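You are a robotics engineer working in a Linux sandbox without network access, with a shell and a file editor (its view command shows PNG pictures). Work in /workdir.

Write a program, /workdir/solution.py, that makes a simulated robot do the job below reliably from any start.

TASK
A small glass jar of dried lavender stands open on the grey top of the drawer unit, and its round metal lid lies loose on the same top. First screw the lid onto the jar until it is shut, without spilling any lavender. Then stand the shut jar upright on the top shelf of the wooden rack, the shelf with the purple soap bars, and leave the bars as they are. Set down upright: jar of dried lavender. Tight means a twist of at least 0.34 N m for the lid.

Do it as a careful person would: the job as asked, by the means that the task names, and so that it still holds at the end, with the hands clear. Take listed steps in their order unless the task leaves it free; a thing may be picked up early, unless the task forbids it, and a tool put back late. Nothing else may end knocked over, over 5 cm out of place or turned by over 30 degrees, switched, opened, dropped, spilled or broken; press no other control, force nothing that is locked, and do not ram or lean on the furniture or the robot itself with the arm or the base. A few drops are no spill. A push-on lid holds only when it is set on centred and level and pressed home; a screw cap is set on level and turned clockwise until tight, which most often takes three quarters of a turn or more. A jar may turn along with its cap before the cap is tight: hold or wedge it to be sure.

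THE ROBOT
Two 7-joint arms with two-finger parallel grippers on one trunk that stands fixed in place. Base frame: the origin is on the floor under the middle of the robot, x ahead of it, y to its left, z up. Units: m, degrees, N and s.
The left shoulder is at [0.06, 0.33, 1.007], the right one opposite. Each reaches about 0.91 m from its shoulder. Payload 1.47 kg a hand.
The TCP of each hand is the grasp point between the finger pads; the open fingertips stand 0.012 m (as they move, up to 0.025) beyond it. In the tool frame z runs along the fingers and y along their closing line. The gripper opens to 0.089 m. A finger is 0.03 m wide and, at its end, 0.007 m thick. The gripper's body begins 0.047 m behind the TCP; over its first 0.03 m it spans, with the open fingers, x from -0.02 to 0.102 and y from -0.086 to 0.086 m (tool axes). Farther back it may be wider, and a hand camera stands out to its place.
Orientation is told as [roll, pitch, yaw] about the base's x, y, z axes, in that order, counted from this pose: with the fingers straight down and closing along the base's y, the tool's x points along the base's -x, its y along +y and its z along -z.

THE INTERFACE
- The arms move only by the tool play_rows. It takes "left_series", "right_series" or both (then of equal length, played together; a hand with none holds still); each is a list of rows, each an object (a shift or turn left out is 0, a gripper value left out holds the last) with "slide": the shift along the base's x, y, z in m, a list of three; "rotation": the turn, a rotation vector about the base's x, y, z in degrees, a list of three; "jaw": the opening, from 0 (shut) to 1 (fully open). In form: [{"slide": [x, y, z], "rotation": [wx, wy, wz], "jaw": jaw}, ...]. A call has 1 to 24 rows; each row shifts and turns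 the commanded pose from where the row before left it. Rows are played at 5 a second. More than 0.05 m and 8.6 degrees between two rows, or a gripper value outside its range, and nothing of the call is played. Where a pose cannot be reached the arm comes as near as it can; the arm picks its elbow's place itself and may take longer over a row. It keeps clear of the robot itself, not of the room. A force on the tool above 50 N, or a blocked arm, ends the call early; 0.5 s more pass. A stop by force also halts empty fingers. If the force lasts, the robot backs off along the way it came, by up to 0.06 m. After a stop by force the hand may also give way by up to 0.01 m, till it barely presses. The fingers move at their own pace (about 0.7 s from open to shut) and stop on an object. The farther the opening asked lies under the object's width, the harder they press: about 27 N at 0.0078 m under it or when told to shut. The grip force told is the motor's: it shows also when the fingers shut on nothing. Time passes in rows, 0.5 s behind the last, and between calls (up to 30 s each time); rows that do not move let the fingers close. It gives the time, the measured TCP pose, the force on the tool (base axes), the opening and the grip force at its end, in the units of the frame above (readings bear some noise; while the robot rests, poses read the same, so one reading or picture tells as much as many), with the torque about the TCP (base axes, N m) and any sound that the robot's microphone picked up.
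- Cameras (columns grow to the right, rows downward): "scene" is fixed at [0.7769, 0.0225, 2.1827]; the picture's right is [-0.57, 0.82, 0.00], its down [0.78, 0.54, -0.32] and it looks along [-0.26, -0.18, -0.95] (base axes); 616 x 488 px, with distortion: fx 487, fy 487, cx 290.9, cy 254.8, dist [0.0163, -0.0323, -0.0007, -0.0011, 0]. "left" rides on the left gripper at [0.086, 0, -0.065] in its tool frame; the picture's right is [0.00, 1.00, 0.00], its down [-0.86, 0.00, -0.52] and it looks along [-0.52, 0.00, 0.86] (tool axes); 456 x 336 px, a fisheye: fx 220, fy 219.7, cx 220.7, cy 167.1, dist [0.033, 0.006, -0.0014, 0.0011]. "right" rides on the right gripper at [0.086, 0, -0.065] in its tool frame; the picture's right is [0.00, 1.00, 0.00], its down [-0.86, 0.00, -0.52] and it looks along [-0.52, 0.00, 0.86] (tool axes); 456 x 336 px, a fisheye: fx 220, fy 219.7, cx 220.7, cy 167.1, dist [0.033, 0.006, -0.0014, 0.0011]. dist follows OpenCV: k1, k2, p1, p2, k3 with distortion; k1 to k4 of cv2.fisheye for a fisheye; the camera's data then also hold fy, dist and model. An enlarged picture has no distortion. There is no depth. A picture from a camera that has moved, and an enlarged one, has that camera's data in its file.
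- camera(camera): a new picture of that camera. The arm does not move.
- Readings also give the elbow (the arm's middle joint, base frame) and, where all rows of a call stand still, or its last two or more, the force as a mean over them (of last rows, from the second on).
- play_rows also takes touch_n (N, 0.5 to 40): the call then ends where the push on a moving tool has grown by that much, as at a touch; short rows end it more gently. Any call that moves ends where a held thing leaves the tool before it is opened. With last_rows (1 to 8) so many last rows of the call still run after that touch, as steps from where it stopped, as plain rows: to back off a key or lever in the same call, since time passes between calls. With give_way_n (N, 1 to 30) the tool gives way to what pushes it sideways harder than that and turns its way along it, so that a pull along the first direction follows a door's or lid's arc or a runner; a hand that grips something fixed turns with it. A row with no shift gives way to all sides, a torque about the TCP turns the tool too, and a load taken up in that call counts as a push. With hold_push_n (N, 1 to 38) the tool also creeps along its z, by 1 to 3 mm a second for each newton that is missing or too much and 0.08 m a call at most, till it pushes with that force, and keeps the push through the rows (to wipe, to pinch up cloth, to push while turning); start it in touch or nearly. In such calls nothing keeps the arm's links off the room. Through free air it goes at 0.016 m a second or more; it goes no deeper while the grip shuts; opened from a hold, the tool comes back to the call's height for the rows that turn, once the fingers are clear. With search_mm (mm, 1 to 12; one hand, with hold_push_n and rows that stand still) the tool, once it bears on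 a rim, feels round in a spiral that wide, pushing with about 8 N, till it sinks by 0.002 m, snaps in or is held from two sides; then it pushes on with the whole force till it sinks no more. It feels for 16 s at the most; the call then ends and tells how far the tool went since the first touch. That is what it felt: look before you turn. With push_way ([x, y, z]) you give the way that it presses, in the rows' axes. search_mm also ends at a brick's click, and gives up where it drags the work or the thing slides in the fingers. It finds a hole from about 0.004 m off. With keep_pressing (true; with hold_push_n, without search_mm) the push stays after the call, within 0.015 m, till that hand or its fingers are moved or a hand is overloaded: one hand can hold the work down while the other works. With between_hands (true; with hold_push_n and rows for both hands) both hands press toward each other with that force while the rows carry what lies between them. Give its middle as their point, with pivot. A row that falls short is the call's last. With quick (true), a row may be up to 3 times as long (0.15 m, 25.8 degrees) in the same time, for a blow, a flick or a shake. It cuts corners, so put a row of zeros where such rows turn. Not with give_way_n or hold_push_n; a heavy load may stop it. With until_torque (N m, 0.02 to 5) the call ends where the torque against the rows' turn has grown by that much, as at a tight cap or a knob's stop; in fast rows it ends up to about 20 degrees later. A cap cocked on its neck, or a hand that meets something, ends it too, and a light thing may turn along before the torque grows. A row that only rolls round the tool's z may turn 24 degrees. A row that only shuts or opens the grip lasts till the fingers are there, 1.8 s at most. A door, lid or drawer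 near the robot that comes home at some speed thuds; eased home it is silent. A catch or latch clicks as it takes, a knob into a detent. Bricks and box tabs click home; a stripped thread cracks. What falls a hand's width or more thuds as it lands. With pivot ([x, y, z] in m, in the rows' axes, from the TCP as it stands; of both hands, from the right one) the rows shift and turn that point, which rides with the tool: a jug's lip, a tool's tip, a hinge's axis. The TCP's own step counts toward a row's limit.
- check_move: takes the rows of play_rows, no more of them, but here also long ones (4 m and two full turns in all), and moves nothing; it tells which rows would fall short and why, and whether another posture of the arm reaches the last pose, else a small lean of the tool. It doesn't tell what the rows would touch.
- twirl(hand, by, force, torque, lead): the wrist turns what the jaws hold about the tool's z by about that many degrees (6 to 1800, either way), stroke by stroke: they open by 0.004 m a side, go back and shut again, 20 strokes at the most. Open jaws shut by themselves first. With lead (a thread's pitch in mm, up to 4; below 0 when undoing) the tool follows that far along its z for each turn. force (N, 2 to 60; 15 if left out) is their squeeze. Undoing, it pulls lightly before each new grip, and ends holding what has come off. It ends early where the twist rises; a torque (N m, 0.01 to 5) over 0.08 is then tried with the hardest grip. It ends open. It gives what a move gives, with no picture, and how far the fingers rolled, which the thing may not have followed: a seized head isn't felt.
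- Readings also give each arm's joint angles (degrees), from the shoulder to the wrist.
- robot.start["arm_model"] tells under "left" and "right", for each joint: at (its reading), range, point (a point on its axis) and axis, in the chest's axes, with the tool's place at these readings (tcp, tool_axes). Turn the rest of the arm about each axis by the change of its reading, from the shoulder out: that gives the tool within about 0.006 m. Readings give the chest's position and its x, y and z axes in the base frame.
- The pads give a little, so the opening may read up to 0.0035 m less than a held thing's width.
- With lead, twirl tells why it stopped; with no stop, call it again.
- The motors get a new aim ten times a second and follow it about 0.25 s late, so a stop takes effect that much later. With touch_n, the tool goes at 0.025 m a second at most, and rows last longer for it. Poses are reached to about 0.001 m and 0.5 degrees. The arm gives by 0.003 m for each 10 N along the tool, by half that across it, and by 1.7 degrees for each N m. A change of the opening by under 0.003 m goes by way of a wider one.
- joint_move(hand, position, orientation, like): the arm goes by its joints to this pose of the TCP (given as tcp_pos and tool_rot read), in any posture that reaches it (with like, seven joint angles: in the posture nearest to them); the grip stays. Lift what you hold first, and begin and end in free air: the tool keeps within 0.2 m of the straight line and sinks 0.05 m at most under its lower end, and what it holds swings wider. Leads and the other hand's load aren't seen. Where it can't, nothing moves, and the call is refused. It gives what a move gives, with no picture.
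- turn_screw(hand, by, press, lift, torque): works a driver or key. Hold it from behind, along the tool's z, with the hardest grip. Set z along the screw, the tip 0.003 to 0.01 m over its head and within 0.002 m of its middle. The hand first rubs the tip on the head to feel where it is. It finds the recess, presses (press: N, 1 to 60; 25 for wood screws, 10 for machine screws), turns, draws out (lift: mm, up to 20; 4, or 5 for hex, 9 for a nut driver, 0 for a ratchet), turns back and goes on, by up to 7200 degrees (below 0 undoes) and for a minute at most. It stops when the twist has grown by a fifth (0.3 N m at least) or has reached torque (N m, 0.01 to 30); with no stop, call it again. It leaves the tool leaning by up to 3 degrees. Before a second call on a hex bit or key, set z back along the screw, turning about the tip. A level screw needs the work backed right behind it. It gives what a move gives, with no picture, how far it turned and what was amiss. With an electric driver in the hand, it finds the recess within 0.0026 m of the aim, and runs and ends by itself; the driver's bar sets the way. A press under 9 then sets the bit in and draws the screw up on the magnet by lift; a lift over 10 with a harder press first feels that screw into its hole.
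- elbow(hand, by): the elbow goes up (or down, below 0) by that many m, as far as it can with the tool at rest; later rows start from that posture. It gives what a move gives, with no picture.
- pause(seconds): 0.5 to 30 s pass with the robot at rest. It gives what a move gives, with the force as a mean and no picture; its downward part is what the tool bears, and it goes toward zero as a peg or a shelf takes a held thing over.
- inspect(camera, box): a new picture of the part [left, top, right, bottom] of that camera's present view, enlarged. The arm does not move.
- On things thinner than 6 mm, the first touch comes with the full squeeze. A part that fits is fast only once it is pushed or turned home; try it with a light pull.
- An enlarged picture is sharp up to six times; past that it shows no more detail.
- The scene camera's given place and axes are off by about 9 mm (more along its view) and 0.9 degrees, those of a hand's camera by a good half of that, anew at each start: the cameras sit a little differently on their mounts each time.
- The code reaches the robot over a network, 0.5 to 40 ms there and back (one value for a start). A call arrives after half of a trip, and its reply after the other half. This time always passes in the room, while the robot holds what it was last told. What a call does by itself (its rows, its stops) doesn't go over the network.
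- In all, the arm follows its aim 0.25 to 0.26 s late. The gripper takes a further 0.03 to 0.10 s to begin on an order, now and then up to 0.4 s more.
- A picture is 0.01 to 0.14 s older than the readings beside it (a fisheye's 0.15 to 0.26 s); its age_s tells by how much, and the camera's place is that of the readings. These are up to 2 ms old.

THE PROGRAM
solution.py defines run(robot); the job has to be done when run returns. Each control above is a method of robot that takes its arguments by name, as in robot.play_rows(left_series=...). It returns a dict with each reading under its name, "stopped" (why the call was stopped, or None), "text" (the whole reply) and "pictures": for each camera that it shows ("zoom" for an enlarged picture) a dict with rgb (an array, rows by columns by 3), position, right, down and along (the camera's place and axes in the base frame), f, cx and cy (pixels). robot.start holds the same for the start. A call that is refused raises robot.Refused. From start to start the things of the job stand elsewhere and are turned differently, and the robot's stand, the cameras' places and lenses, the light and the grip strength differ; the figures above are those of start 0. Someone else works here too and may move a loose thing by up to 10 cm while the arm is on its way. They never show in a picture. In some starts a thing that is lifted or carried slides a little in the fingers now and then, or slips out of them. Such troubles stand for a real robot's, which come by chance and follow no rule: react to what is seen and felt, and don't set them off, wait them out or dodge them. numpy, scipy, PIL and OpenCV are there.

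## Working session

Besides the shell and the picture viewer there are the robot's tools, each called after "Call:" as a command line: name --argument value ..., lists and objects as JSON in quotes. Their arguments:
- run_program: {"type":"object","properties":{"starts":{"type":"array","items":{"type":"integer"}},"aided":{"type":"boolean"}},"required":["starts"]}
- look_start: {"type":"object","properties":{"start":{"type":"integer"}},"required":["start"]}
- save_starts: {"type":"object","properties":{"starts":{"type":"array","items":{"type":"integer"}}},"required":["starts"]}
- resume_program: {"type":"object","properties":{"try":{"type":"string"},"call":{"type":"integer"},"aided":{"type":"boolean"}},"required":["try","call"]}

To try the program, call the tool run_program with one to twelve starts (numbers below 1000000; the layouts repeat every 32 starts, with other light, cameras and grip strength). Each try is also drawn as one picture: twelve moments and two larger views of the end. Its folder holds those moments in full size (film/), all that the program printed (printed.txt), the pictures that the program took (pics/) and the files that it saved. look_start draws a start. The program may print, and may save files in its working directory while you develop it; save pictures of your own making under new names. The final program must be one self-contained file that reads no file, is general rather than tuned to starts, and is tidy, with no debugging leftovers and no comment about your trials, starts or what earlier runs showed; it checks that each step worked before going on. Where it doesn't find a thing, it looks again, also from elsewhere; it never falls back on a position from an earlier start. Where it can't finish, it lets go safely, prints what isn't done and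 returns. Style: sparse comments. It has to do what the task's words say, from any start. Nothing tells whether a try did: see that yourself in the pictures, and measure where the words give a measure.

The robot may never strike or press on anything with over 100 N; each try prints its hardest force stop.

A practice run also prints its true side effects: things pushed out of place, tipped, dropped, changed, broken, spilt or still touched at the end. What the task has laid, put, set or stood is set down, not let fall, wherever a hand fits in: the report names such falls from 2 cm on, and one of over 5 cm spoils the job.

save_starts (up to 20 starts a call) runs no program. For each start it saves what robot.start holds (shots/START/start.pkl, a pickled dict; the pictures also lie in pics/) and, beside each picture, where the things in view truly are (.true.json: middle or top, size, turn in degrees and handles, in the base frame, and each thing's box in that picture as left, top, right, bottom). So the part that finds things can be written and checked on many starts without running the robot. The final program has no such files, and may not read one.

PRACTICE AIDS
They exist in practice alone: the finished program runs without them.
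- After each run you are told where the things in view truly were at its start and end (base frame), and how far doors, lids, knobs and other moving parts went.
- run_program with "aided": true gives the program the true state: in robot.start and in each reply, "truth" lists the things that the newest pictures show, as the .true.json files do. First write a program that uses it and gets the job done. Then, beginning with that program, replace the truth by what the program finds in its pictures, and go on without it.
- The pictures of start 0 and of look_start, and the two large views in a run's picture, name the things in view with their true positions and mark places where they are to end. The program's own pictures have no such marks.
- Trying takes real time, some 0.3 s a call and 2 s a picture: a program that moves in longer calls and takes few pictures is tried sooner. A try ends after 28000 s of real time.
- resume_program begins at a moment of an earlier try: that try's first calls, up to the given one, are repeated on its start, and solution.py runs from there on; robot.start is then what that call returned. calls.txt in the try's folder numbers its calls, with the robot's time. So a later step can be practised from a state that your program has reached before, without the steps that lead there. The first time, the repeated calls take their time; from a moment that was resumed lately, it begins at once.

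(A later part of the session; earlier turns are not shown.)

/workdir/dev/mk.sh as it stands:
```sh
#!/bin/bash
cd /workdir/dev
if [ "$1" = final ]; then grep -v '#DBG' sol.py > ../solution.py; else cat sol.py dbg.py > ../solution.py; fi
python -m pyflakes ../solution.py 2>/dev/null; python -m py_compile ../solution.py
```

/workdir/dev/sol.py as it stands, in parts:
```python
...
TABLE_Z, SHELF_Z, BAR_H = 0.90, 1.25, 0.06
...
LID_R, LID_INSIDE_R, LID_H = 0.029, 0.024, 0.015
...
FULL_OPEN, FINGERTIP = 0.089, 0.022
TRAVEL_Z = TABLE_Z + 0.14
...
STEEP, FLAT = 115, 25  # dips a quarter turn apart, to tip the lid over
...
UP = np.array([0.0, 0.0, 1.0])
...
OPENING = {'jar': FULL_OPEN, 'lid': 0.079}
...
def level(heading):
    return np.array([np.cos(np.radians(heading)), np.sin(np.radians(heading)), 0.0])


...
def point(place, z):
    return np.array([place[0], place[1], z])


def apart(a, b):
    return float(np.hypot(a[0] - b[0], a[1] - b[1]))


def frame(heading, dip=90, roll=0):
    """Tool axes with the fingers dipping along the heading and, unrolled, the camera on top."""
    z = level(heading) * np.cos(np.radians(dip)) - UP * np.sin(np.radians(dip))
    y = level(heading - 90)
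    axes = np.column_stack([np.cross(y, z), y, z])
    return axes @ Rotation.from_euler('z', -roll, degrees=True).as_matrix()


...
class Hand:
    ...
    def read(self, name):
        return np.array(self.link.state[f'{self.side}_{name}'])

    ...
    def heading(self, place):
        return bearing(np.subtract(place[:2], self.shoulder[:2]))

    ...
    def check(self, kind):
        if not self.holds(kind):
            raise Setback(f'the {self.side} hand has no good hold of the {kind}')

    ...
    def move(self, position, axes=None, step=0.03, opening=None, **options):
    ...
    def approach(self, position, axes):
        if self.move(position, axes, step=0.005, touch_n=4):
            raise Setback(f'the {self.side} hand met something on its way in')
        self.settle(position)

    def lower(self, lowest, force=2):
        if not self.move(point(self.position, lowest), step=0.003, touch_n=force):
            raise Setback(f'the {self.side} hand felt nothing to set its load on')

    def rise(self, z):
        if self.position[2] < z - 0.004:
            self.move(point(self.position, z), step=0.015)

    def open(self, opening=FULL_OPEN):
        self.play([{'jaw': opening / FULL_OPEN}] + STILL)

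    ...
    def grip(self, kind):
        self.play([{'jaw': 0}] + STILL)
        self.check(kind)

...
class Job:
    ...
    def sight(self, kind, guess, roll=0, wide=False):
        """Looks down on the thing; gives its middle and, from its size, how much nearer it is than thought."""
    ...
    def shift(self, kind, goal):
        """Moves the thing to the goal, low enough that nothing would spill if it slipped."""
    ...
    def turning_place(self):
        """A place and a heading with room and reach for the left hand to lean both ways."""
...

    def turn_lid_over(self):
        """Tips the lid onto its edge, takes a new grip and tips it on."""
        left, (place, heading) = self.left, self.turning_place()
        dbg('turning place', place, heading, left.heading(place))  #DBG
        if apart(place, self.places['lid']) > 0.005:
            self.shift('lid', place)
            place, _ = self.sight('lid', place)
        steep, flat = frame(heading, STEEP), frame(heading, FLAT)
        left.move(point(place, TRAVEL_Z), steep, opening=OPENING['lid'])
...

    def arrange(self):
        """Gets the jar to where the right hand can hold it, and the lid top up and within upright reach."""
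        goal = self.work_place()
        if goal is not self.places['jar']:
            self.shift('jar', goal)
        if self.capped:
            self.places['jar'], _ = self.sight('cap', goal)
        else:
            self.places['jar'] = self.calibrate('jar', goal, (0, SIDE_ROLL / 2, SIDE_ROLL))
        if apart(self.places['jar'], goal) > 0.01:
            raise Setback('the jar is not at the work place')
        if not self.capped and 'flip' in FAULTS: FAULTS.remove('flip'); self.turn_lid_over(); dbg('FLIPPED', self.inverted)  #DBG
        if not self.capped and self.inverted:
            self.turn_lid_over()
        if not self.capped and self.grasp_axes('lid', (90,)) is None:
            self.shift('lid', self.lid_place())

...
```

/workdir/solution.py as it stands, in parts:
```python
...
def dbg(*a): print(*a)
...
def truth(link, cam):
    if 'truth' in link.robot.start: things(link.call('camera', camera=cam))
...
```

```bash
cd /workdir/runs; sed -n '/turning place/,/SEAT/p' 034_start326/log.txt | cut -c1-200 | grep -v "T jar\|spot\|asked" | head -110
```

```text
turning place [0.564 0.16 ] 41.36066757485655 -18.639332425143454
shift lid [0.5694 0.0876] [0.564 0.16 ] [0.564 0.16 ] True [ 0. -0. -1.] [ 0.9834 -0.1814  0.    ]
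46 p l 69.2 [0.4573, 0.1613, 1.04] [-0.2, -0.2, -83.3] [  2 -10  19 115   4  74 117] w 0.077 0.1 [0.11, 0.0, -0.35] [0.0, 0.01, -0.01]
47 p l 72.9 [0.5699, 0.0863, 1.0399] [0.0, -0.2, 169.9] [ 6 19 24 82 -8 80 20] w 0.0792 0.1 [0.15, -0.02, -0.15] [0.0, 0.01, 0.01]
48 p l 74.0 [0.5699, 0.0877, 1.0397] [0.0, -0.1, 170.0] [ 6 19 24 82 -8 80 20] w 0.0792 0.1 [0.04, -0.21, -0.02] [-0.03, 0.02, 0.03]
49 p l 79.4 [0.5694, 0.088, 0.925] [0.0, -0.1, 169.5] [ 6 22 23 98 -9 63 21] w 0.0792 0.0 [0.0, -1.0, 0.5] [0.02, 0.01, -0.03]
50 p l 80.1 [0.5694, 0.0879, 0.9253] [0.1, -0.1, 169.5] [ 6 21 23 98 -9 63 21] w 0.0792 0.0 [-0.12, 0.05, 0.15] [0.01, -0.02, -0.02]
51 p l 81.6 [0.5694, 0.0879, 0.9253] [0.0, -0.1, 169.5] [ 6 21 23 98 -9 63 21] w 0.0568 26.8 [0.01, 0.04, -0.11] [-0.02, -0.05, 0.0]
52 p l 82.9 [0.5694, 0.088, 0.9332] [0.0, -0.1, 169.5] [ 6 21 23 97 -9 64 21] w 0.0568 26.7 [-0.29, -0.09, -0.03] [-0.04, 0.01, -0.02]
53 p l 86.7 [0.564, 0.16, 0.933] [0.0, -0.1, 169.5] [ -1  14  21 106  -6  61  12] w 0.0568 26.7 [-0.15, -0.19, -0.21] [0.03, -0.01, 0.0]
54 p l 87.8 [0.564, 0.1599, 0.933] [0.0, -0.1, 169.5] [ -1  14  21 106  -6  61  12] w 0.0568 26.2 [0.23, -0.22, 0.01] [0.0, 0.01, 0.0]
55 p l 89.3 [0.5634, 0.1598, 0.9255] [0.0, -0.1, 169.5] [  0  15  21 106  -6  60  12] w 0.0568 26.8 [0.4, -0.2, -0.1] [0.03, -0.01, -0.02]
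56 p l 90.6 [0.5634, 0.1598, 0.9255] [0.0, -0.1, 169.5] [  0  15  21 106  -6  60  12] w 0.0689 0.0 [0.23, -0.1, -0.08] [-0.01, -0.01, -0.01]
57 p l 93.1 [0.5634, 0.1601, 1.0404] [0.0, 0.1, 169.4] [ 0 11 21 92 -4 77 11] w 0.0689 0.0 [0.28, -0.04, -0.08] [-0.02, -0.02, -0.01]
58 p l 94.6 [0.4861, 0.1859, 1.0275] [-0.1, 0.2, 161.3] [ -2  -6  20 113   2  72  -2] w 0.0689 0.1 [-0.2, -0.13, -0.35] [-0.03, -0.02, 0.01]
   fit lid [0.564 0.16 ] [0.5627 0.1608] 0.0287 0.98
      T lid [0.564, 0.16, 0.907] yaw -90.0 tilt 0 [0.9, 0.915]
   hollow 0.013
61 p l 97.5 [0.5636, 0.1595, 1.0389] [-0.1, -25.0, -138.3] [-2 25 16 74 14 97 55] w 0.0788 0.1 [0.13, 0.19, -0.01] [0.0, -0.05, -0.02]
62 p l 99.0 [0.5654, 0.1634, 0.9503] [0.3, -25.3, -138.6] [-2 26 15 87 14 84 50] w 0.0788 0.2 [-0.25, -0.12, -0.12] [-0.02, 0.04, -0.02]
63 p l 100.9 [0.5652, 0.1632, 0.9286] [-0.1, -25.0, -138.9] [-2 27 14 89 14 81 49] w 0.0788 0.1 [0.02, 0.28, -0.11] [0.0, 0.01, 0.03]
64 p l 102.4 [0.5653, 0.1633, 0.929] [-0.1, -25.0, -138.9] [-2 27 14 89 14 81 49] w 0.0566 26.8 [-0.01, 0.15, -0.04] [0.01, 0.03, 0.01]
      T lid [0.563, 0.161, 0.908] yaw -91.0 tilt 0 [0.9, 0.915]
66 p l 103.9 [0.5651, 0.1637, 0.9596] [-0.1, -25.0, -138.9] [-2 26 14 86 14 85 50] w 0.0566 26.6 [-0.42, 0.22, 0.16] [0.0, 0.02, 0.0]
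67 p l 107.2 [0.5651, 0.1632, 0.9597] [-0.4, 65.1, -139.1] [ 26  10  14 123 -79  69 129] w 0.0574 26.4 [0.17, 0.27, 0.0] [-0.04, 0.04, -0.01]
      T lid [0.581, 0.177, 0.956] yaw -46.0 tilt 92 [0.915, 0.997]
69 p l 110.0 [0.5652, 0.163, 0.9326] [-0.4, 65.1, -139.1] [ 26  14  14 124 -81  69 133] w 0.0574 26.0 [0.8, 0.1, 0.9] [0.01, -0.02, 0.02]
TIPPED [0.5815 0.1774 0.9289]
70 p l 111.3 [0.5652, 0.163, 0.9326] [-0.4, 65.1, -139.1] [ 26  14  14 124 -81  69 133] w 0.0722 0.0 [0.02, 0.19, 0.04] [0.02, 0.02, 0.0]
      T lid [0.585, 0.173, 0.929] yaw -48.0 tilt 90 [0.889, 0.969]
72 p l 112.7 [0.5648, 0.1639, 0.9529] [-0.4, 65.1, -139.1] [ 26  11  14 124 -79  69 130] w 0.0722 0.0 [0.0, -0.03, 0.16] [0.0, 0.03, -0.01]
73 p l 116.0 [0.595, 0.1892, 0.9544] [0.0, -24.6, -138.6] [-3 31 14 78 12 88 49] w 0.0722 0.1 [-0.07, -0.12, 0.2] [0.02, 0.04, -0.02]
74 p l 117.7 [0.5956, 0.189, 0.9338] [0.1, -25.3, -138.7] [-3 32 14 80 12 85 48] w 0.0722 0.0 [-0.1, 0.01, -0.02] [-0.02, -0.01, 0.02]
75 p l 118.8 [0.5953, 0.1901, 0.9349] [0.2, -25.3, -138.7] [-3 32 14 79 12 86 48] w 0.0722 0.1 [-0.22, -0.21, -0.14] [0.02, -0.02, -0.01]
76 p l 120.5 [0.5946, 0.1899, 0.9344] [0.2, -25.2, -138.7] [-3 32 14 80 12 85 48] w 0.0 22.0 [0.08, 0.27, -0.23] [-0.01, -0.03, -0.02]
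Setback: the left hand has no good hold of the lid.
77 p l 121.8 [0.5946, 0.1899, 0.9345] [0.2, -25.2, -138.7] [-3 32 14 80 12 85 48] w 0.0119 0.1 [0.28, 0.04, -0.05] [0.02, 0.0, -0.02]
78 p l 124.3 [0.5952, 0.1892, 1.0401] [0.2, -25.2, -138.7] [ -3  32  14  62  12 102  53] w 0.0119 0.1 [-0.47, -0.08, 0.13] [-0.02, -0.01, 0.01]
79 p l 126.0 [0.5952, 0.1893, 1.04] [0.2, -25.2, -138.7] [ -3  32  14  62  12 102  53] w 0.0889 0.1 [0.03, -0.15, -0.07] [-0.02, -0.02, 0.02]
80 p l 127.5 [0.5948, 0.1897, 1.0699] [0.2, -25.2, -138.7] [ -2  34  14  55  12 108  54] w 0.0889 0.1 [-0.01, 0.27, 0.17] [0.01, -0.01, -0.04]
81 p l 130.7 [0.36, 0.3303, 1.2092] [-0.1, -0.1, -179.9] [ -9 -27   5 102   2 105  -3] w 0.0889 0.2 [-0.44, 0.15, 0.13] [-0.03, -0.04, 0.04]
84 p l 134.1 [0.4801, 0.2003, 1.1707] [0.2, 30.1, 163.2] [ -2 -30  14 122  12  58  -8] w 0.0889 0.1 [0.41, -0.31, -0.16] [-0.01, 0.01, 0.01]
86 p l 136.5 [0.5043, 0.1717, 1.0457] [-0.3, 19.9, 160.1] [ -2 -17  19 127   8  49  -6] w 0.0889 0.1 [0.42, -0.33, -0.52] [0.0, -0.08, -0.03]
88 p l 138.1 [0.4813, 0.1787, 1.0275] [0.2, 0.0, 160.2] [ -2  -6  21 114   3  72  -2] w 0.0889 0.1 [-0.38, 0.07, -0.07] [0.01, 0.01, 0.01]
   fit lid [0.562 0.152] [0.5597 0.1521] 0.029 0.99
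      T lid [0.561, 0.151, 0.907] yaw 17.0 tilt 180 [0.9, 0.915]
   hollow 0.929
91 p l 139.4 [0.4808, 0.1789, 1.0395] [0.2, 0.0, 160.3] [ -2  -7  21 112   3  74  -2] w 0.0889 0.0 [-0.08, -0.01, 0.23] [-0.01, -0.01, -0.01]
92 p l 141.3 [0.3925, 0.2492, 1.1241] [0.0, 20.1, 166.6] [ -4 -43  11 133  11  70 -10] w 0.0889 0.0 [0.23, 0.37, 0.41] [-0.03, 0.03, -0.01]
94 p l 143.1 [0.3679, 0.2605, 1.0368] [-0.1, 0.2, 167.1] [ -5 -33  13 135   8  78  -8] w 0.0889 0.1 [-0.17, 0.17, -0.16] [-0.03, 0.01, 0.0]
   fit jar [0.4487 0.2406] [0.4479 0.2401] 0.023 0.92
      T lid [0.561, 0.151, 0.907] yaw 17.0 tilt 180 [0.9, 0.915]
97 p l 144.7 [0.3686, 0.2596, 1.0691] [0.1, -0.1, 167.0] [ -5 -33  13 129   7  83  -8] w 0.0889 0.1 [0.04, 0.03, 0.24] [0.02, -0.03, -0.01]
98 p l 146.8 [0.3594, 0.3307, 1.2108] [0.0, 0.2, -180.0] [-10 -27   6 102   3 105  -4] w 0.0889 0.1 [-0.25, 0.36, 0.21] [0.01, 0.02, 0.01]
scene errors [array([-0.0024,  0.0038])]
edge 0.39399999999999996
shelf place [ 0.553 -0.239]
100 p l 149.8 [0.3695, 0.2579, 1.0347] [0.1, -0.1, 167.1] [ -5 -33  14 135   8  78  -8] w 0.0889 0.0 [0.17, -0.06, -0.39] [0.03, -0.02, 0.02]
   fit jar [0.4493 0.2404] [0.4483 0.2398] 0.0229 0.93
      T lid [0.561, 0.151, 0.907] yaw 17.0 tilt 180 [0.9, 0.915]
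103 p l 150.9 [0.3692, 0.2579, 1.0402] [0.1, 0.0, 167.1] [ -5 -33  14 134   8  78  -8] w 0.0889 0.2 [-0.16, 0.05, -0.2] [0.01, -0.01, 0.02]
104 p l 153.2 [0.3872, 0.1847, 1.0355] [-0.1, -0.2, -138.3] [-14 -28  31 128  14  77  52] w 0.0889 0.1 [0.1, -0.49, -0.25] [-0.03, 0.01, -0.03]
   fit jar [0.449  0.2409] [0.4481 0.2398] 0.023 0.95
      T lid [0.561, 0.151, 0.907] yaw 17.0 tilt 180 [0.9, 0.915]
107 p l 154.4 [0.3879, 0.185, 1.0403] [-0.1, -0.2, -138.4] [-14 -28  31 127  14  78  52] w 0.0889 0.0 [0.12, -0.16, 0.28] [0.0, 0.0, -0.02]
108 p l 156.7 [0.4573, 0.1588, 1.0368] [0.0, -0.1, -83.0] [-30 -14  48 115  11  75 111] w 0.0889 0.1 [0.38, -0.16, 0.01] [-0.01, -0.01, -0.05]
   fit jar [0.4482 0.2412] [0.4478 0.2397] 0.0229 0.95
      T lid [0.561, 0.151, 0.907] yaw 17.0 tilt 180 [0.9, 0.915]
calibrate [448.0932 239.5647  -0.156    0.2009] [ 0.0132 -0.0413 -0.0542  0.054   0.0409 -0.0127]
turning place [0.564 0.16 ] 41.36066757485655 -18.639332425143454
shift lid [0.5597 0.1521] [0.564 0.16 ] [0.564 0.16 ] True [ 0. -0. -1.] [ 0.9421 -0.3354  0.    ]
111 p l 160.8 [0.5597, 0.1529, 1.0394] [0.1, 0.1, 160.6] [-25  15  51  93 -12  78   8] w 0.079 0.0 [0.21, 0.14, -0.21] [-0.01, 0.02, 0.01]
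112 p l 161.9 [0.5597, 0.152, 1.04] [0.1, 0.1, 160.6] [-25  15  51  92 -12  78   9] w 0.079 0.1 [0.01, 0.14, 0.03] [-0.01, 0.0, -0.01]
113 p l 167.2 [0.5607, 0.1519, 0.9247] [0.1, 0.0, 160.1] [-23  20  48 106 -16  61  11] w 0.079 0.1 [0.9, 0.3, -0.5] [-0.01, 0.01, -0.01]
114 p l 168.1 [0.5605, 0.1522, 0.9245] [0.0, 0.0, 160.2] [-23  20  48 106 -16  61  11] w 0.079 0.0 [0.25, 0.15, -0.1] [0.02, -0.04, 0.01]
115 p l 169.2 [0.5595, 0.1523, 0.9255] [0.0, 0.0, 160.2] [-23  19  48 106 -16  61  11] w 0.079 0.0 [-0.1, -0.17, -0.22] [-0.04, 0.03, 0.01]
116 p l 170.8 [0.5595, 0.1523, 0.9254] [0.1, 0.0, 160.2] [-23  19  48 106 -16  61  11] w 0.0578 26.7 [-0.02, 0.18, 0.02] [-0.02, 0.01, 0.01]
117 p l 172.1 [0.5591, 0.1522, 0.9336] [0.1, 0.0, 160.2] [-24  19  48 106 -16  62  11] w 0.0578 27.1 [-0.3, 0.11, -0.01] [0.01, 0.01, -0.03]
118 p l 173.3 [0.5641, 0.1607, 0.9337] [0.0, 0.0, 160.6] [-24  19  48 105 -16  62  10] w 0.0578 26.7 [-0.08, -0.32, 0.04] [-0.03, 0.0, -0.01]
119 p l 174.5 [0.5641, 0.1594, 0.9337] [0.0, 0.0, 160.6] [-24  19  48 105 -16  62  10] w 0.0578 26.5 [0.14, 0.1, 0.07] [0.01, -0.01, 0.01]
120 p l 175.9 [0.564, 0.1598, 0.9252] [0.0, 0.1, 160.6] [-25  20  49 106 -17  62  11] w 0.0578 26.8 [0.3, 0.1, 1.4] [0.0, 0.03, -0.02]
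121 p l 177.3 [0.5639, 0.1593, 0.9249] [-0.3, -0.1, 160.3] [-25  20  49 106 -18  62  11] w 0.0694 0.0 [0.13, 0.18, 0.14] [0.01, 0.01, -0.02]
122 p l 179.8 [0.5637, 0.159, 1.041] [-0.3, -0.1, 160.3] [-24  15  50  92 -12  79   8] w 0.0694 0.0 [-0.08, 0.12, -0.04] [-0.03, 0.0, 0.04]
123 p l 181.3 [0.486, 0.1855, 1.0279] [0.0, 0.1, 161.4] [-32  -9  48 113   7  73  -5] w 0.0694 0.0 [-0.39, -0.05, 0.29] [0.03, 0.02, -0.01]
   fit lid [0.566 0.16 ] [0.5644 0.1596] 0.029 0.99
      T lid [0.566, 0.159, 0.907] yaw 17.0 tilt 180 [0.9, 0.915]
   hollow 0.895
126 p l 184.2 [0.5646, 0.16, 1.0391] [-0.1, -24.9, -138.6] [-21  30  44  74   2  96  63] w 0.0789 0.1 [0.01, -0.01, -0.07] [0.02, 0.0, 0.0]
127 p l 185.7 [0.5678, 0.1622, 0.9497] [0.3, -25.1, -138.9] [-24  32  44  87   0  82  60] w 0.0789 0.0 [0.14, -0.27, -0.6] [-0.04, -0.02, -0.01]
128 p l 187.6 [0.5664, 0.1624, 0.9293] [-0.2, -24.9, -138.2] [-23  33  43  89  -1  79  60] w 0.0789 0.1 [-0.13, -0.23, 0.02] [0.0, -0.01, 0.0]
129 p l 189.1 [0.5664, 0.1623, 0.9294] [-0.1, -24.8, -138.2] [-23  33  43  89  -1  79  60] w 0.0563 26.2 [0.07, -0.18, 0.04] [-0.03, 0.01, -0.04]
      T lid [0.565, 0.161, 0.908] yaw 16.0 tilt 180 [0.9, 0.915]
131 p l 190.6 [0.5666, 0.1615, 0.9599] [-0.1, -24.8, -138.3] [-23  31  44  86   0  84  60] w 0.0563 26.9 [-0.15, -0.4, 0.09] [0.06, -0.01, -0.01]
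132 p l 193.9 [0.5665, 0.1618, 0.9592] [-0.7, 64.9, -139.2] [  4  13  38 122 -82  74 129] w 0.0563 26.9 [0.33, -0.11, 0.11] [0.0, -0.01, 0.01]
      T lid [0.583, 0.176, 0.957] yaw -48.0 tilt 90 [0.918, 0.995]
134 p l 196.9 [0.567, 0.1622, 0.9315] [-0.7, 65.0, -139.2] [  5  17  37 123 -84  74 133] w 0.0563 26.8 [0.7, 0.5, 0.9] [0.05, -0.01, 0.01]
TIPPED [0.5833 0.1766 0.9278]
135 p l 198.2 [0.567, 0.1622, 0.9316] [-0.7, 65.0, -139.2] [  5  17  37 123 -84  74 133] w 0.0718 0.1 [0.14, -0.15, 0.12] [0.0, 0.01, 0.02]
      T lid [0.586, 0.174, 0.929] yaw -49.0 tilt 90 [0.889, 0.969]
137 p l 199.5 [0.5669, 0.1621, 0.9511] [-0.6, 65.0, -139.1] [  5  14  37 123 -82  74 130] w 0.0718 0.0 [-0.14, -0.2, 0.08] [0.03, -0.02, 0.03]
138 p l 202.8 [0.5968, 0.1887, 0.9554] [0.0, -25.1, -138.6] [-21  37  41  77  -2  88  58] w 0.0718 0.1 [-0.25, 0.25, 0.43] [-0.04, 0.0, 0.0]
139 p l 204.8 [0.5977, 0.1887, 0.9342] [0.0, -25.1, -138.6] [-21  38  40  79  -2  85  58] w 0.0718 0.0 [0.31, 0.18, 0.15] [-0.01, 0.02, -0.02]
140 p l 206.1 [0.5977, 0.1886, 0.9343] [0.0, -25.1, -138.6] [-21  38  40  79  -2  85  58] w 0.057 27.5 [-0.06, -0.01, -0.04] [0.03, -0.02, -0.02]
      T lid [0.584, 0.177, 0.929] yaw -52.0 tilt 89 [0.888, 0.97]
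142 p l 207.4 [0.5978, 0.189, 0.9598] [0.0, -25.1, -138.6] [-20  37  40  76  -2  88  58] w 0.057 27.2 [-0.1, -0.07, -0.05] [0.01, 0.02, 0.0]
143 p l 210.7 [0.5968, 0.1884, 0.9602] [-0.2, 65.0, -139.1] [  5  13  31 121 -84  68 128] w 0.057 27.0 [-0.39, 0.26, -0.1] [0.03, -0.03, 0.0]
      T lid [0.601, 0.192, 0.942] yaw -90.0 tilt 2 [0.933, 0.951]
145 p l 214.0 [0.5975, 0.1887, 0.9269] [-0.2, 65.0, -139.0] [  6  18  30 122 -88  69 132] w 0.057 26.8 [-0.1, -0.5, 0.9] [-0.02, 0.0, -0.01]
TIPPED [0.6017 0.1924 0.9085]
146 p l 215.3 [0.5975, 0.1887, 0.9269] [-0.2, 65.0, -139.0] [  6  18  30 122 -88  69 132] w 0.0715 0.1 [0.11, -0.12, 0.34] [-0.01, -0.01, 0.03]
```

```bash
cd /workdir/dev; python - <<'E'
s=open('sol.py').read()
a=s.index("    def turn_lid_over(self):"); b=s.index("    def arrange(self):")
s=s[:a]+'''    def tip_lid(self, flat):
        left = self.left
        left.grip('lid')
        truth(self.link, 'left')  #DBG
        left.rise(TABLE_Z + 0.06)
        left.move(left.position, flat)
        left.check('lid')
        left.lower(TABLE_Z + 0.008, force=1.5)
        left.open(0.066)
        truth(self.link, 'left')  #DBG

    def turn_lid_over(self):
        """Tips the lid onto its edge, takes a new grip with the pads kept beside it, and tips it on."""
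        left, (place, heading) = self.left, self.turning_place()
        dbg('turning place', place, heading, left.heading(place))  #DBG
        if apart(place, self.places['lid']) > 0.005:
            self.shift('lid', place)
            place, _ = self.sight('lid', place)
        steep, flat = frame(heading, STEEP), frame(heading, FLAT)
        # The lid's middle in tool axes for either grip: the fingers just clear the top while the lid lies flat.
        first, second = ([0.015 * side, 0, FINGERTIP] + axes.T @ (0.0045 * UP - 0.008 * level(heading))
                         for axes, side in ((steep, 1), (flat, -1)))
        grasp = point(place, TABLE_Z + LID_H / 2) - steep @ first
        left.move(point(grasp, TRAVEL_Z), steep, opening=OPENING['lid'])
        left.approach(grasp, steep)
        self.tip_lid(flat)
        middle = left.position + flat @ first
        for dip, held in zip(np.linspace(FLAT, STEEP, 5)[1:], np.linspace(first, second, 5)[1:]):
            left.move(middle - frame(heading, dip) @ held, frame(heading, dip))
            truth(self.link, 'left')  #DBG
        self.tip_lid(flat)
        middle = left.position + flat @ second
        left.rise(TRAVEL_Z)
        left.move(left.position, frame(heading))
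        self.places['lid'], _ = self.sight('lid', middle[:2])

'''+s[b:]
open('sol.py','w').write(s)
E
./mk.sh; echo "FAULTS += ['flip']" >> ../solution.py
```

```text
(no output)
```

Call:
run_program --starts '[326,323,330,335]' --aided true

```text
start 326: the program ran to its end; ended at 544 s after 380 calls; force stops 0; side effects: none; picture: runs/035_start326/film.png
truly, at the start (base frame, m): jar of lavender middle [0.728, 0.07, 0.946], turned -143.0 degrees; top shelf of the curing rack top [0.69, -0.325, 1.25], turned -90.0 degrees; lavender soap bar middle [0.502, -0.36, 1.281], turned -95.0 degrees; lavender soap bar middle [0.573, -0.361, 1.281], turned -90.0 degrees; charcoal swirl soap bar middle [0.506, -0.358, 1.031], turned -91.0 degrees; charcoal swirl soap bar middle [0.5, -0.247, 1.031], turned -92.0 degrees; charcoal swirl soap bar middle [0.58, -0.36, 1.031], turned -85.0 degrees; charcoal swirl soap bar middle [0.572, -0.247, 1.031], turned -84.0 degrees; lavender soap bar middle [0.647, -0.254, 1.281], turned -95.0 degrees; round charcoal soap middle [0.49, 0.363, 0.912], turned -20.0 degrees; round charcoal soap middle [0.49, 0.447, 0.912], turned -90.0 degrees; charcoal swirl soap bar middle [0.649, -0.254, 1.031], turned -87.0 degrees; round charcoal soap middle [0.57, 0.355, 0.912], turned 120.0 degrees; lavender soap bar middle [0.73, -0.36, 1.281], turned -90.0 degrees; lavender soap bar middle [0.726, -0.253, 1.281], turned -93.0 degrees; round charcoal soap middle [0.57, 0.439, 0.912], turned 50.0 degrees
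truly, at the end (base frame, m): jar of lavender middle [0.556, -0.237, 1.296], turned 146.0 degrees; top shelf of the curing rack top [0.69, -0.325, 1.25], turned -90.0 degrees; lid middle [0.556, -0.237, 1.339], turned 28.0 degrees; lavender soap bar middle [0.502, -0.36, 1.281], turned -95.0 degrees; lavender soap bar middle [0.573, -0.361, 1.281], turned -90.0 degrees; lavender soap bar middle [0.647, -0.254, 1.281], turned -95.0 degrees; lavender soap bar middle [0.726, -0.253, 1.281], turned -93.0 degrees; lavender soap bar middle [0.73, -0.36, 1.281], turned -90.0 degrees; round charcoal soap middle [0.49, 0.363, 0.912], turned -20.0 degrees; lavender soap bar middle [0.795, -0.25, 1.281], turned -88.0 degrees; round charcoal soap middle [0.49, 0.447, 0.912], turned -90.0 degrees; charcoal swirl soap bar middle [0.5, -0.247, 1.031], turned -92.0 degrees; lavender soap bar middle [0.81, -0.36, 1.28], turned -90.0 degrees; charcoal swirl soap bar middle [0.572, -0.247, 1.031], turned -84.0 degrees; round charcoal soap middle [0.57, 0.355, 0.912], turned 120.0 degrees; charcoal swirl soap bar middle [0.506, -0.358, 1.031], turned -91.0 degrees
truly, parts that move: top base unit drawer slides from 0 (shut) to 475 (open) mm: 0 at the start, 0 to 0 on the way, 0 at the end; second base unit drawer slides from 0 (shut) to 475 (open) mm: 0 at the start, 0 to 0 on the way, 0 at the end
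Setback: the jar slipped or touched something while it was carried.
Setback: the jar slipped or touched something while it was carried.
turning place [0.564 0.16 ] 41.36066757485655 -18.639332425143454
FLIPPED True
turning place [0.564 0.16 ] 41.36066757485655 -18.639332425143454
Setback: the left hand has no good hold of the lid.
turning place [0.564 0.16 ] 41.36066757485655 -18.639332425143454
SEAT 0 -0.4
SEAT slid -8.6
TWIST 0.56 249
SHUT 0.7
PLACED 0.0076 59
Done: the lid is tight and the jar stands on the top shelf.

start 323: the program ran to its end; ended at 458 s after 331 calls; force stops 0; side effects: none; picture: runs/035_start323/film.png
truly, at the start (base frame, m): jar of lavender middle [0.496, 0.211, 0.946], turned -81.0 degrees; top shelf of the curing rack top [0.74, -0.325, 1.25], turned -90.0 degrees; lavender soap bar middle [0.552, -0.36, 1.281], turned -95.0 degrees; lavender soap bar middle [0.623, -0.361, 1.281], turned -90.0 degrees; charcoal swirl soap bar middle [0.556, -0.358, 1.031], turned -91.0 degrees; charcoal swirl soap bar middle [0.55, -0.247, 1.031], turned -92.0 degrees; charcoal swirl soap bar middle [0.63, -0.36, 1.031], turned -85.0 degrees; charcoal swirl soap bar middle [0.622, -0.247, 1.031], turned -84.0 degrees; lavender soap bar middle [0.697, -0.254, 1.281], turned -95.0 degrees; round charcoal soap middle [0.566, 0.306, 0.912], turned -20.0 degrees; round charcoal soap middle [0.566, 0.39, 0.912], turned -90.0 degrees; charcoal swirl soap bar middle [0.699, -0.254, 1.031], turned -87.0 degrees
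truly, at the end (base frame, m): jar of lavender middle [0.609, -0.235, 1.296], turned -124.0 degrees; top shelf of the curing rack top [0.74, -0.325, 1.25], turned -90.0 degrees; lid middle [0.609, -0.235, 1.339], turned 17.0 degrees; lavender soap bar middle [0.552, -0.36, 1.281], turned -95.0 degrees; lavender soap bar middle [0.623, -0.361, 1.281], turned -90.0 degrees; lavender soap bar middle [0.697, -0.254, 1.281], turned -95.0 degrees; lavender soap bar middle [0.776, -0.253, 1.281], turned -93.0 degrees; lavender soap bar middle [0.78, -0.36, 1.281], turned -90.0 degrees; lavender soap bar middle [0.845, -0.25, 1.281], turned -88.0 degrees; charcoal swirl soap bar middle [0.55, -0.247, 1.031], turned -92.0 degrees; lavender soap bar middle [0.86, -0.36, 1.28], turned -90.0 degrees; round charcoal soap middle [0.566, 0.306, 0.912], turned -20.0 degrees; charcoal swirl soap bar middle [0.622, -0.247, 1.031], turned -84.0 degrees; round charcoal soap middle [0.566, 0.39, 0.912], turned -90.0 degrees; charcoal swirl soap bar middle [0.556, -0.358, 1.031], turned -91.0 degrees; charcoal swirl soap bar middle [0.63, -0.36, 1.031], turned -85.0 degrees
truly, parts that move: top base unit drawer slides from 0 (shut) to 475 (open) mm: 0 at the start, 0 to 0 on the way, 0 at the end; second base unit drawer slides from 0 (shut) to 475 (open) mm: 0 at the start, 0 to 0 on the way, 0 at the end
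turning place [0.618 0.12 ] 39.364088328847764 -20.635911671152236
FLIPPED True
turning place [0.618 0.12 ] 39.364088328847764 -20.635911671152236
Setback: the left hand has no good hold of the lid.
turning place [0.638 0.1  ] 38.28924561052658 -21.71075438947342
SEAT 0 -0.6
SEAT slid -8.9
TWIST 0.54 249
SHUT 0.0
PLACED 0.0005 56
Done: the lid is tight and the jar stands on the top shelf.

start 330: the program ran to its end; ended at 364 s after 249 calls; force stops 0; side effects: none; picture: runs/035_start330/film.png
truly, at the start (base frame, m): jar of lavender middle [0.502, 0.13, 0.946], turned 84.0 degrees; top shelf of the curing rack top [0.69, -0.325, 1.25], turned -90.0 degrees; lavender soap bar middle [0.502, -0.36, 1.281], turned -95.0 degrees; lavender soap bar middle [0.573, -0.361, 1.281], turned -90.0 degrees; charcoal swirl soap bar middle [0.506, -0.358, 1.031], turned -91.0 degrees; charcoal swirl soap bar middle [0.5, -0.247, 1.031], turned -92.0 degrees; charcoal swirl soap bar middle [0.58, -0.36, 1.031], turned -85.0 degrees; charcoal swirl soap bar middle [0.572, -0.247, 1.031], turned -84.0 degrees; lavender soap bar middle [0.647, -0.254, 1.281], turned -95.0 degrees; round charcoal soap middle [0.519, 0.306, 0.912], turned -20.0 degrees; round charcoal soap middle [0.519, 0.39, 0.912], turned -90.0 degrees; charcoal swirl soap bar middle [0.649, -0.254, 1.031], turned -87.0 degrees; lavender soap bar middle [0.73, -0.36, 1.281], turned -90.0 degrees; lavender soap bar middle [0.726, -0.253, 1.281], turned -93.0 degrees; round charcoal soap middle [0.599, 0.298, 0.912], turned 120.0 degrees; round charcoal soap middle [0.599, 0.382, 0.912], turned 50.0 degrees
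truly, at the end (base frame, m): jar of lavender middle [0.56, -0.251, 1.296], turned 36.0 degrees; top shelf of the curing rack top [0.69, -0.325, 1.25], turned -90.0 degrees; lid middle [0.56, -0.251, 1.339], turned 43.0 degrees; lavender soap bar middle [0.502, -0.36, 1.281], turned -95.0 degrees; lavender soap bar middle [0.573, -0.361, 1.281], turned -90.0 degrees; lavender soap bar middle [0.647, -0.254, 1.281], turned -95.0 degrees; lavender soap bar middle [0.726, -0.253, 1.281], turned -93.0 degrees; lavender soap bar middle [0.73, -0.36, 1.281], turned -90.0 degrees; lavender soap bar middle [0.795, -0.25, 1.281], turned -88.0 degrees; round charcoal soap middle [0.519, 0.306, 0.912], turned -20.0 degrees; round charcoal soap middle [0.519, 0.39, 0.912], turned -90.0 degrees; lavender soap bar middle [0.81, -0.36, 1.28], turned -90.0 degrees; charcoal swirl soap bar middle [0.5, -0.247, 1.031], turned -92.0 degrees; charcoal swirl soap bar middle [0.572, -0.247, 1.031], turned -84.0 degrees; charcoal swirl soap bar middle [0.58, -0.36, 1.031], turned -85.0 degrees; round charcoal soap middle [0.599, 0.298, 0.912], turned 120.0 degrees
truly, parts that move: top base unit drawer slides from 0 (shut) to 475 (open) mm: 0 at the start, 0 to 0 on the way, 0 at the end; second base unit drawer slides from 0 (shut) to 475 (open) mm: 0 at the start, 0 to 0 on the way, 0 at the end
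turning place [0.602 0.1  ] 36.98794015252835 -23.01205984747165
FLIPPED True
turning place [0.602 0.1  ] 36.98794015252835 -23.01205984747165
SEAT 0 -8.5
TWIST 0.5 249
SHUT 2.0
PLACED -0.0013 59
Done: the lid is tight and the jar stands on the top shelf.

start 335: the program ran to its end; ended at 437 s after 299 calls; force stops 0; side effects: none; picture: runs/035_start335/film.png
truly, at the start (base frame, m): jar of lavender middle [0.635, 0.196, 0.946], turned 79.0 degrees; top shelf of the curing rack top [0.69, -0.325, 1.25], turned -90.0 degrees; lavender soap bar middle [0.502, -0.36, 1.281], turned -95.0 degrees; lavender soap bar middle [0.573, -0.361, 1.281], turned -90.0 degrees; charcoal swirl soap bar middle [0.506, -0.358, 1.031], turned -91.0 degrees; charcoal swirl soap bar middle [0.5, -0.247, 1.031], turned -92.0 degrees; charcoal swirl soap bar middle [0.58, -0.36, 1.031], turned -85.0 degrees; charcoal swirl soap bar middle [0.572, -0.247, 1.031], turned -84.0 degrees; lavender soap bar middle [0.647, -0.254, 1.281], turned -95.0 degrees; round charcoal soap middle [0.49, 0.359, 0.912], turned -20.0 degrees; round charcoal soap middle [0.49, 0.443, 0.912], turned -90.0 degrees; charcoal swirl soap bar middle [0.649, -0.254, 1.031], turned -87.0 degrees; round charcoal soap middle [0.57, 0.351, 0.912], turned 120.0 degrees; lavender soap bar middle [0.73, -0.36, 1.281], turned -90.0 degrees; lavender soap bar middle [0.726, -0.253, 1.281], turned -93.0 degrees; round charcoal soap middle [0.57, 0.435, 0.912], turned 50.0 degrees
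truly, at the end (base frame, m): jar of lavender middle [0.55, -0.253, 1.296], turned 29.0 degrees; top shelf of the curing rack top [0.69, -0.325, 1.25], turned -90.0 degrees; lid middle [0.55, -0.253, 1.339], turned 58.0 degrees; lavender soap bar middle [0.502, -0.36, 1.281], turned -95.0 degrees; lavender soap bar middle [0.573, -0.361, 1.281], turned -90.0 degrees; lavender soap bar middle [0.647, -0.254, 1.281], turned -95.0 degrees; lavender soap bar middle [0.726, -0.253, 1.281], turned -93.0 degrees; lavender soap bar middle [0.73, -0.36, 1.281], turned -90.0 degrees; round charcoal soap middle [0.49, 0.359, 0.912], turned -20.0 degrees; lavender soap bar middle [0.795, -0.25, 1.281], turned -88.0 degrees; round charcoal soap middle [0.49, 0.443, 0.912], turned -90.0 degrees; charcoal swirl soap bar middle [0.5, -0.247, 1.031], turned -92.0 degrees; lavender soap bar middle [0.81, -0.36, 1.28], turned -90.0 degrees; round charcoal soap middle [0.57, 0.351, 0.912], turned 120.0 degrees; charcoal swirl soap bar middle [0.572, -0.247, 1.031], turned -84.0 degrees; round charcoal soap middle [0.57, 0.435, 0.912], turned 50.0 degrees
truly, parts that move: top base unit drawer slides from 0 (shut) to 475 (open) mm: 0 at the start, 0 to 0 on the way, 0 at the end; second base unit drawer slides from 0 (shut) to 475 (open) mm: 0 at the start, 0 to 0 on the way, 0 at the end
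turning place [0.562 0.16 ] 41.27455910854232 -18.72544089145768
Setback: the left hand was stopped: stopped in row 14 (left hand): the held thing left the tool; the commanded pose is now the measured one.
turning place [0.558 0.16 ] 41.134781558160626 -18.865218441839378
SEAT 0 -8.6
TWIST 0.48 249
SHUT 1.3
Setback: the right hand has no good hold of the jar.
PLACED 0.0002 59
Done: the lid is tight and the jar stands on the top shelf.
```

```bash
cd /workdir/runs; for d in 035*; do echo == $d; sed -n '/turning place/,/SEAT/p' $d/log.txt | grep "T lid\|turning\|Setback\|FLIP\|^   > " | grep -v asked | cut -c1-60 | sed 's/ *T lid//; s/\[0\.[89][0-9]*,.*//' | uniq | tr '\n' ';' ; echo; done
```

```text
== 035_start323
turning place [0.618 0.12 ] 39.364088328847764 -20.635911671; [0.618, 0.121, 0.907] yaw -90.0 tilt 0 ; [0.617, 0.121, 0.908] yaw -90.0 tilt 0 ; [0.639, 0.135, 0.929] yaw -51.0 tilt 90 ; [0.637, 0.137, 0.929] yaw -51.0 tilt 90 ; [0.635, 0.139, 0.929] yaw -50.0 tilt 90 ; [0.655, 0.155, 0.907] yaw 2.0 tilt 180 ;FLIPPED True;turning place [0.618 0.12 ] 39.364088328847764 -20.635911671; [0.618, 0.118, 0.907] yaw 2.0 tilt 180 ; [0.618, 0.117, 0.908] yaw 2.0 tilt 180 ; [0.669, 0.154, 0.907] yaw 4.0 tilt 180 ;Setback: the left hand has no good hold of the lid.;   > left hand out of reach, approached as far as the arm ca; [0.683, 0.171, 0.907] yaw 12.0 tilt 180 ;turning place [0.638 0.1  ] 38.28924561052658 -21.7107543894; [0.638, 0.099, 0.907] yaw 11.0 tilt 180 ;   > left hand out of reach, approached as far as the arm ca; [0.638, 0.098, 0.908] yaw 12.0 tilt 180 ; [0.659, 0.111, 0.929] yaw -52.0 tilt 90 ; [0.658, 0.113, 0.929] yaw -51.0 tilt 90 ;   > left hand out of reach, approached as far as the arm ca; [0.658, 0.113, 0.929] yaw -51.0 tilt 90 ; [0.658, 0.114, 0.929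] yaw -52.0 tilt 90 ;   > left hand out of reach, approached as far as the arm ca; [0.672, 0.128, 0.907] yaw -106.0 tilt 0 ; [0.505, 0.134, 1.026] yaw 7.0 tilt 0 [1.018, 1.0; [0.497, 0.211, 1.008] yaw -37.0 tilt 1 [1.0, 1.0;
== 035_start326
turning place [0.564 0.16 ] 41.36066757485655 -18.6393324251; [0.566, 0.16, 0.907] yaw -90.0 tilt 0 ; [0.565, 0.162, 0.908] yaw -91.0 tilt 0 ; [0.582, 0.177, 0.929] yaw -46.0 tilt 93 ; [0.582, 0.177, 0.929] yaw -46.0 tilt 94 ;FLIPPED True;turning place [0.564 0.16 ] 41.36066757485655 -18.6393324251; [0.565, 0.161, 0.908] yaw -10.0 tilt 180 ; [0.611, 0.197, 0.907] yaw -24.0 tilt 180 ;Setback: the left hand has no good hold of the lid.; [0.611, 0.2, 0.907] yaw -24.0 tilt 180 ;turning place [0.564 0.16 ] 41.36066757485655 -18.6393324251; [0.565, 0.161, 0.908] yaw -24.0 tilt 180 ; [0.583, 0.177, 0.928] yaw -49.0 tilt 90 ; [0.583, 0.176, 0.93] yaw -48.0 tilt 91 ; [0.598, 0.189, 0.907] yaw -81.0 tilt 0 ; [0.456, 0.162, 1.018] yaw 31.0 tilt 0 [1.011, 1.; [0.447, 0.242, 1.007] yaw -11.0 tilt 0 [1.0, 1.0;
== 035_start330
turning place [0.602 0.1  ] 36.98794015252835 -23.0120598474; [0.601, 0.1, 0.907] yaw -91.0 tilt 0 ; [0.602, 0.099, 0.908] yaw -91.0 tilt 0 ; [0.618, 0.118, 0.928] yaw -52.0 tilt 90 ; [0.619, 0.117, 0.928] yaw -51.0 tilt 90 ; [0.619, 0.117, 0.928] yaw -52.0 tilt 90 ; [0.62, 0.114, 0.929] yaw -53.0 tilt 90 ; [0.64, 0.129, 0.907] yaw -27.0 tilt 180 ;FLIPPED True;turning place [0.602 0.1  ] 36.98794015252835 -23.0120598474; [0.602, 0.101, 0.908] yaw -26.0 tilt 180 ; [0.621, 0.116, 0.928] yaw -53.0 tilt 90 ; [0.621, 0.115, 0.929] yaw -53.0 tilt 90 ; [0.639, 0.129, 0.907] yaw -83.0 tilt 0 ; [0.456, 0.166, 1.028] yaw 32.0 tilt 0 [1.021, 1.; [0.445, 0.241, 1.007] yaw -8.0 tilt 0 ;
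== 035_start335
turning place [0.562 0.16 ] 41.27455910854232 -18.7254408914; [0.561, 0.16, 0.907] yaw -91.0 tilt 0 ; [0.561, 0.16, 0.908] yaw -91.0 tilt 0 ; [0.583, 0.175, 0.929] yaw -48.0 tilt 90 ; [0.58, 0.177, 0.93] yaw -47.0 tilt 91 ;   > stopped in row 14 (left hand): the held thing left the ;Setback: the left hand was stopped: stopped in row 14 (left ; [0.594, 0.189, 0.907] yaw -11.0 tilt 180 ;turning place [0.558 0.16 ] 41.134781558160626 -18.865218441; [0.559, 0.16, 0.907] yaw -11.0 tilt 180 ; [0.559, 0.159, 0.908] yaw -10.0 tilt 180 ; [0.581, 0.172, 0.929] yaw -49.0 tilt 90 ; [0.581, 0.174, 0.928] yaw -51.0 tilt 90 ; [0.58, 0.174, 0.928] yaw -50.0 tilt 90 ; [0.58, 0.174, 0.928] yaw -49.0 tilt 90 ; [0.579, 0.175, 0.929] yaw -50.0 tilt 89 ; [0.597, 0.19, 0.907] yaw -65.0 tilt 0 ; [0.452, 0.158, 1.038] yaw 47.0 tilt 0 [1.031, 1.; [0.445, 0.24, 1.008] yaw 6.0 tilt 0 [1.0, 1.016];
```

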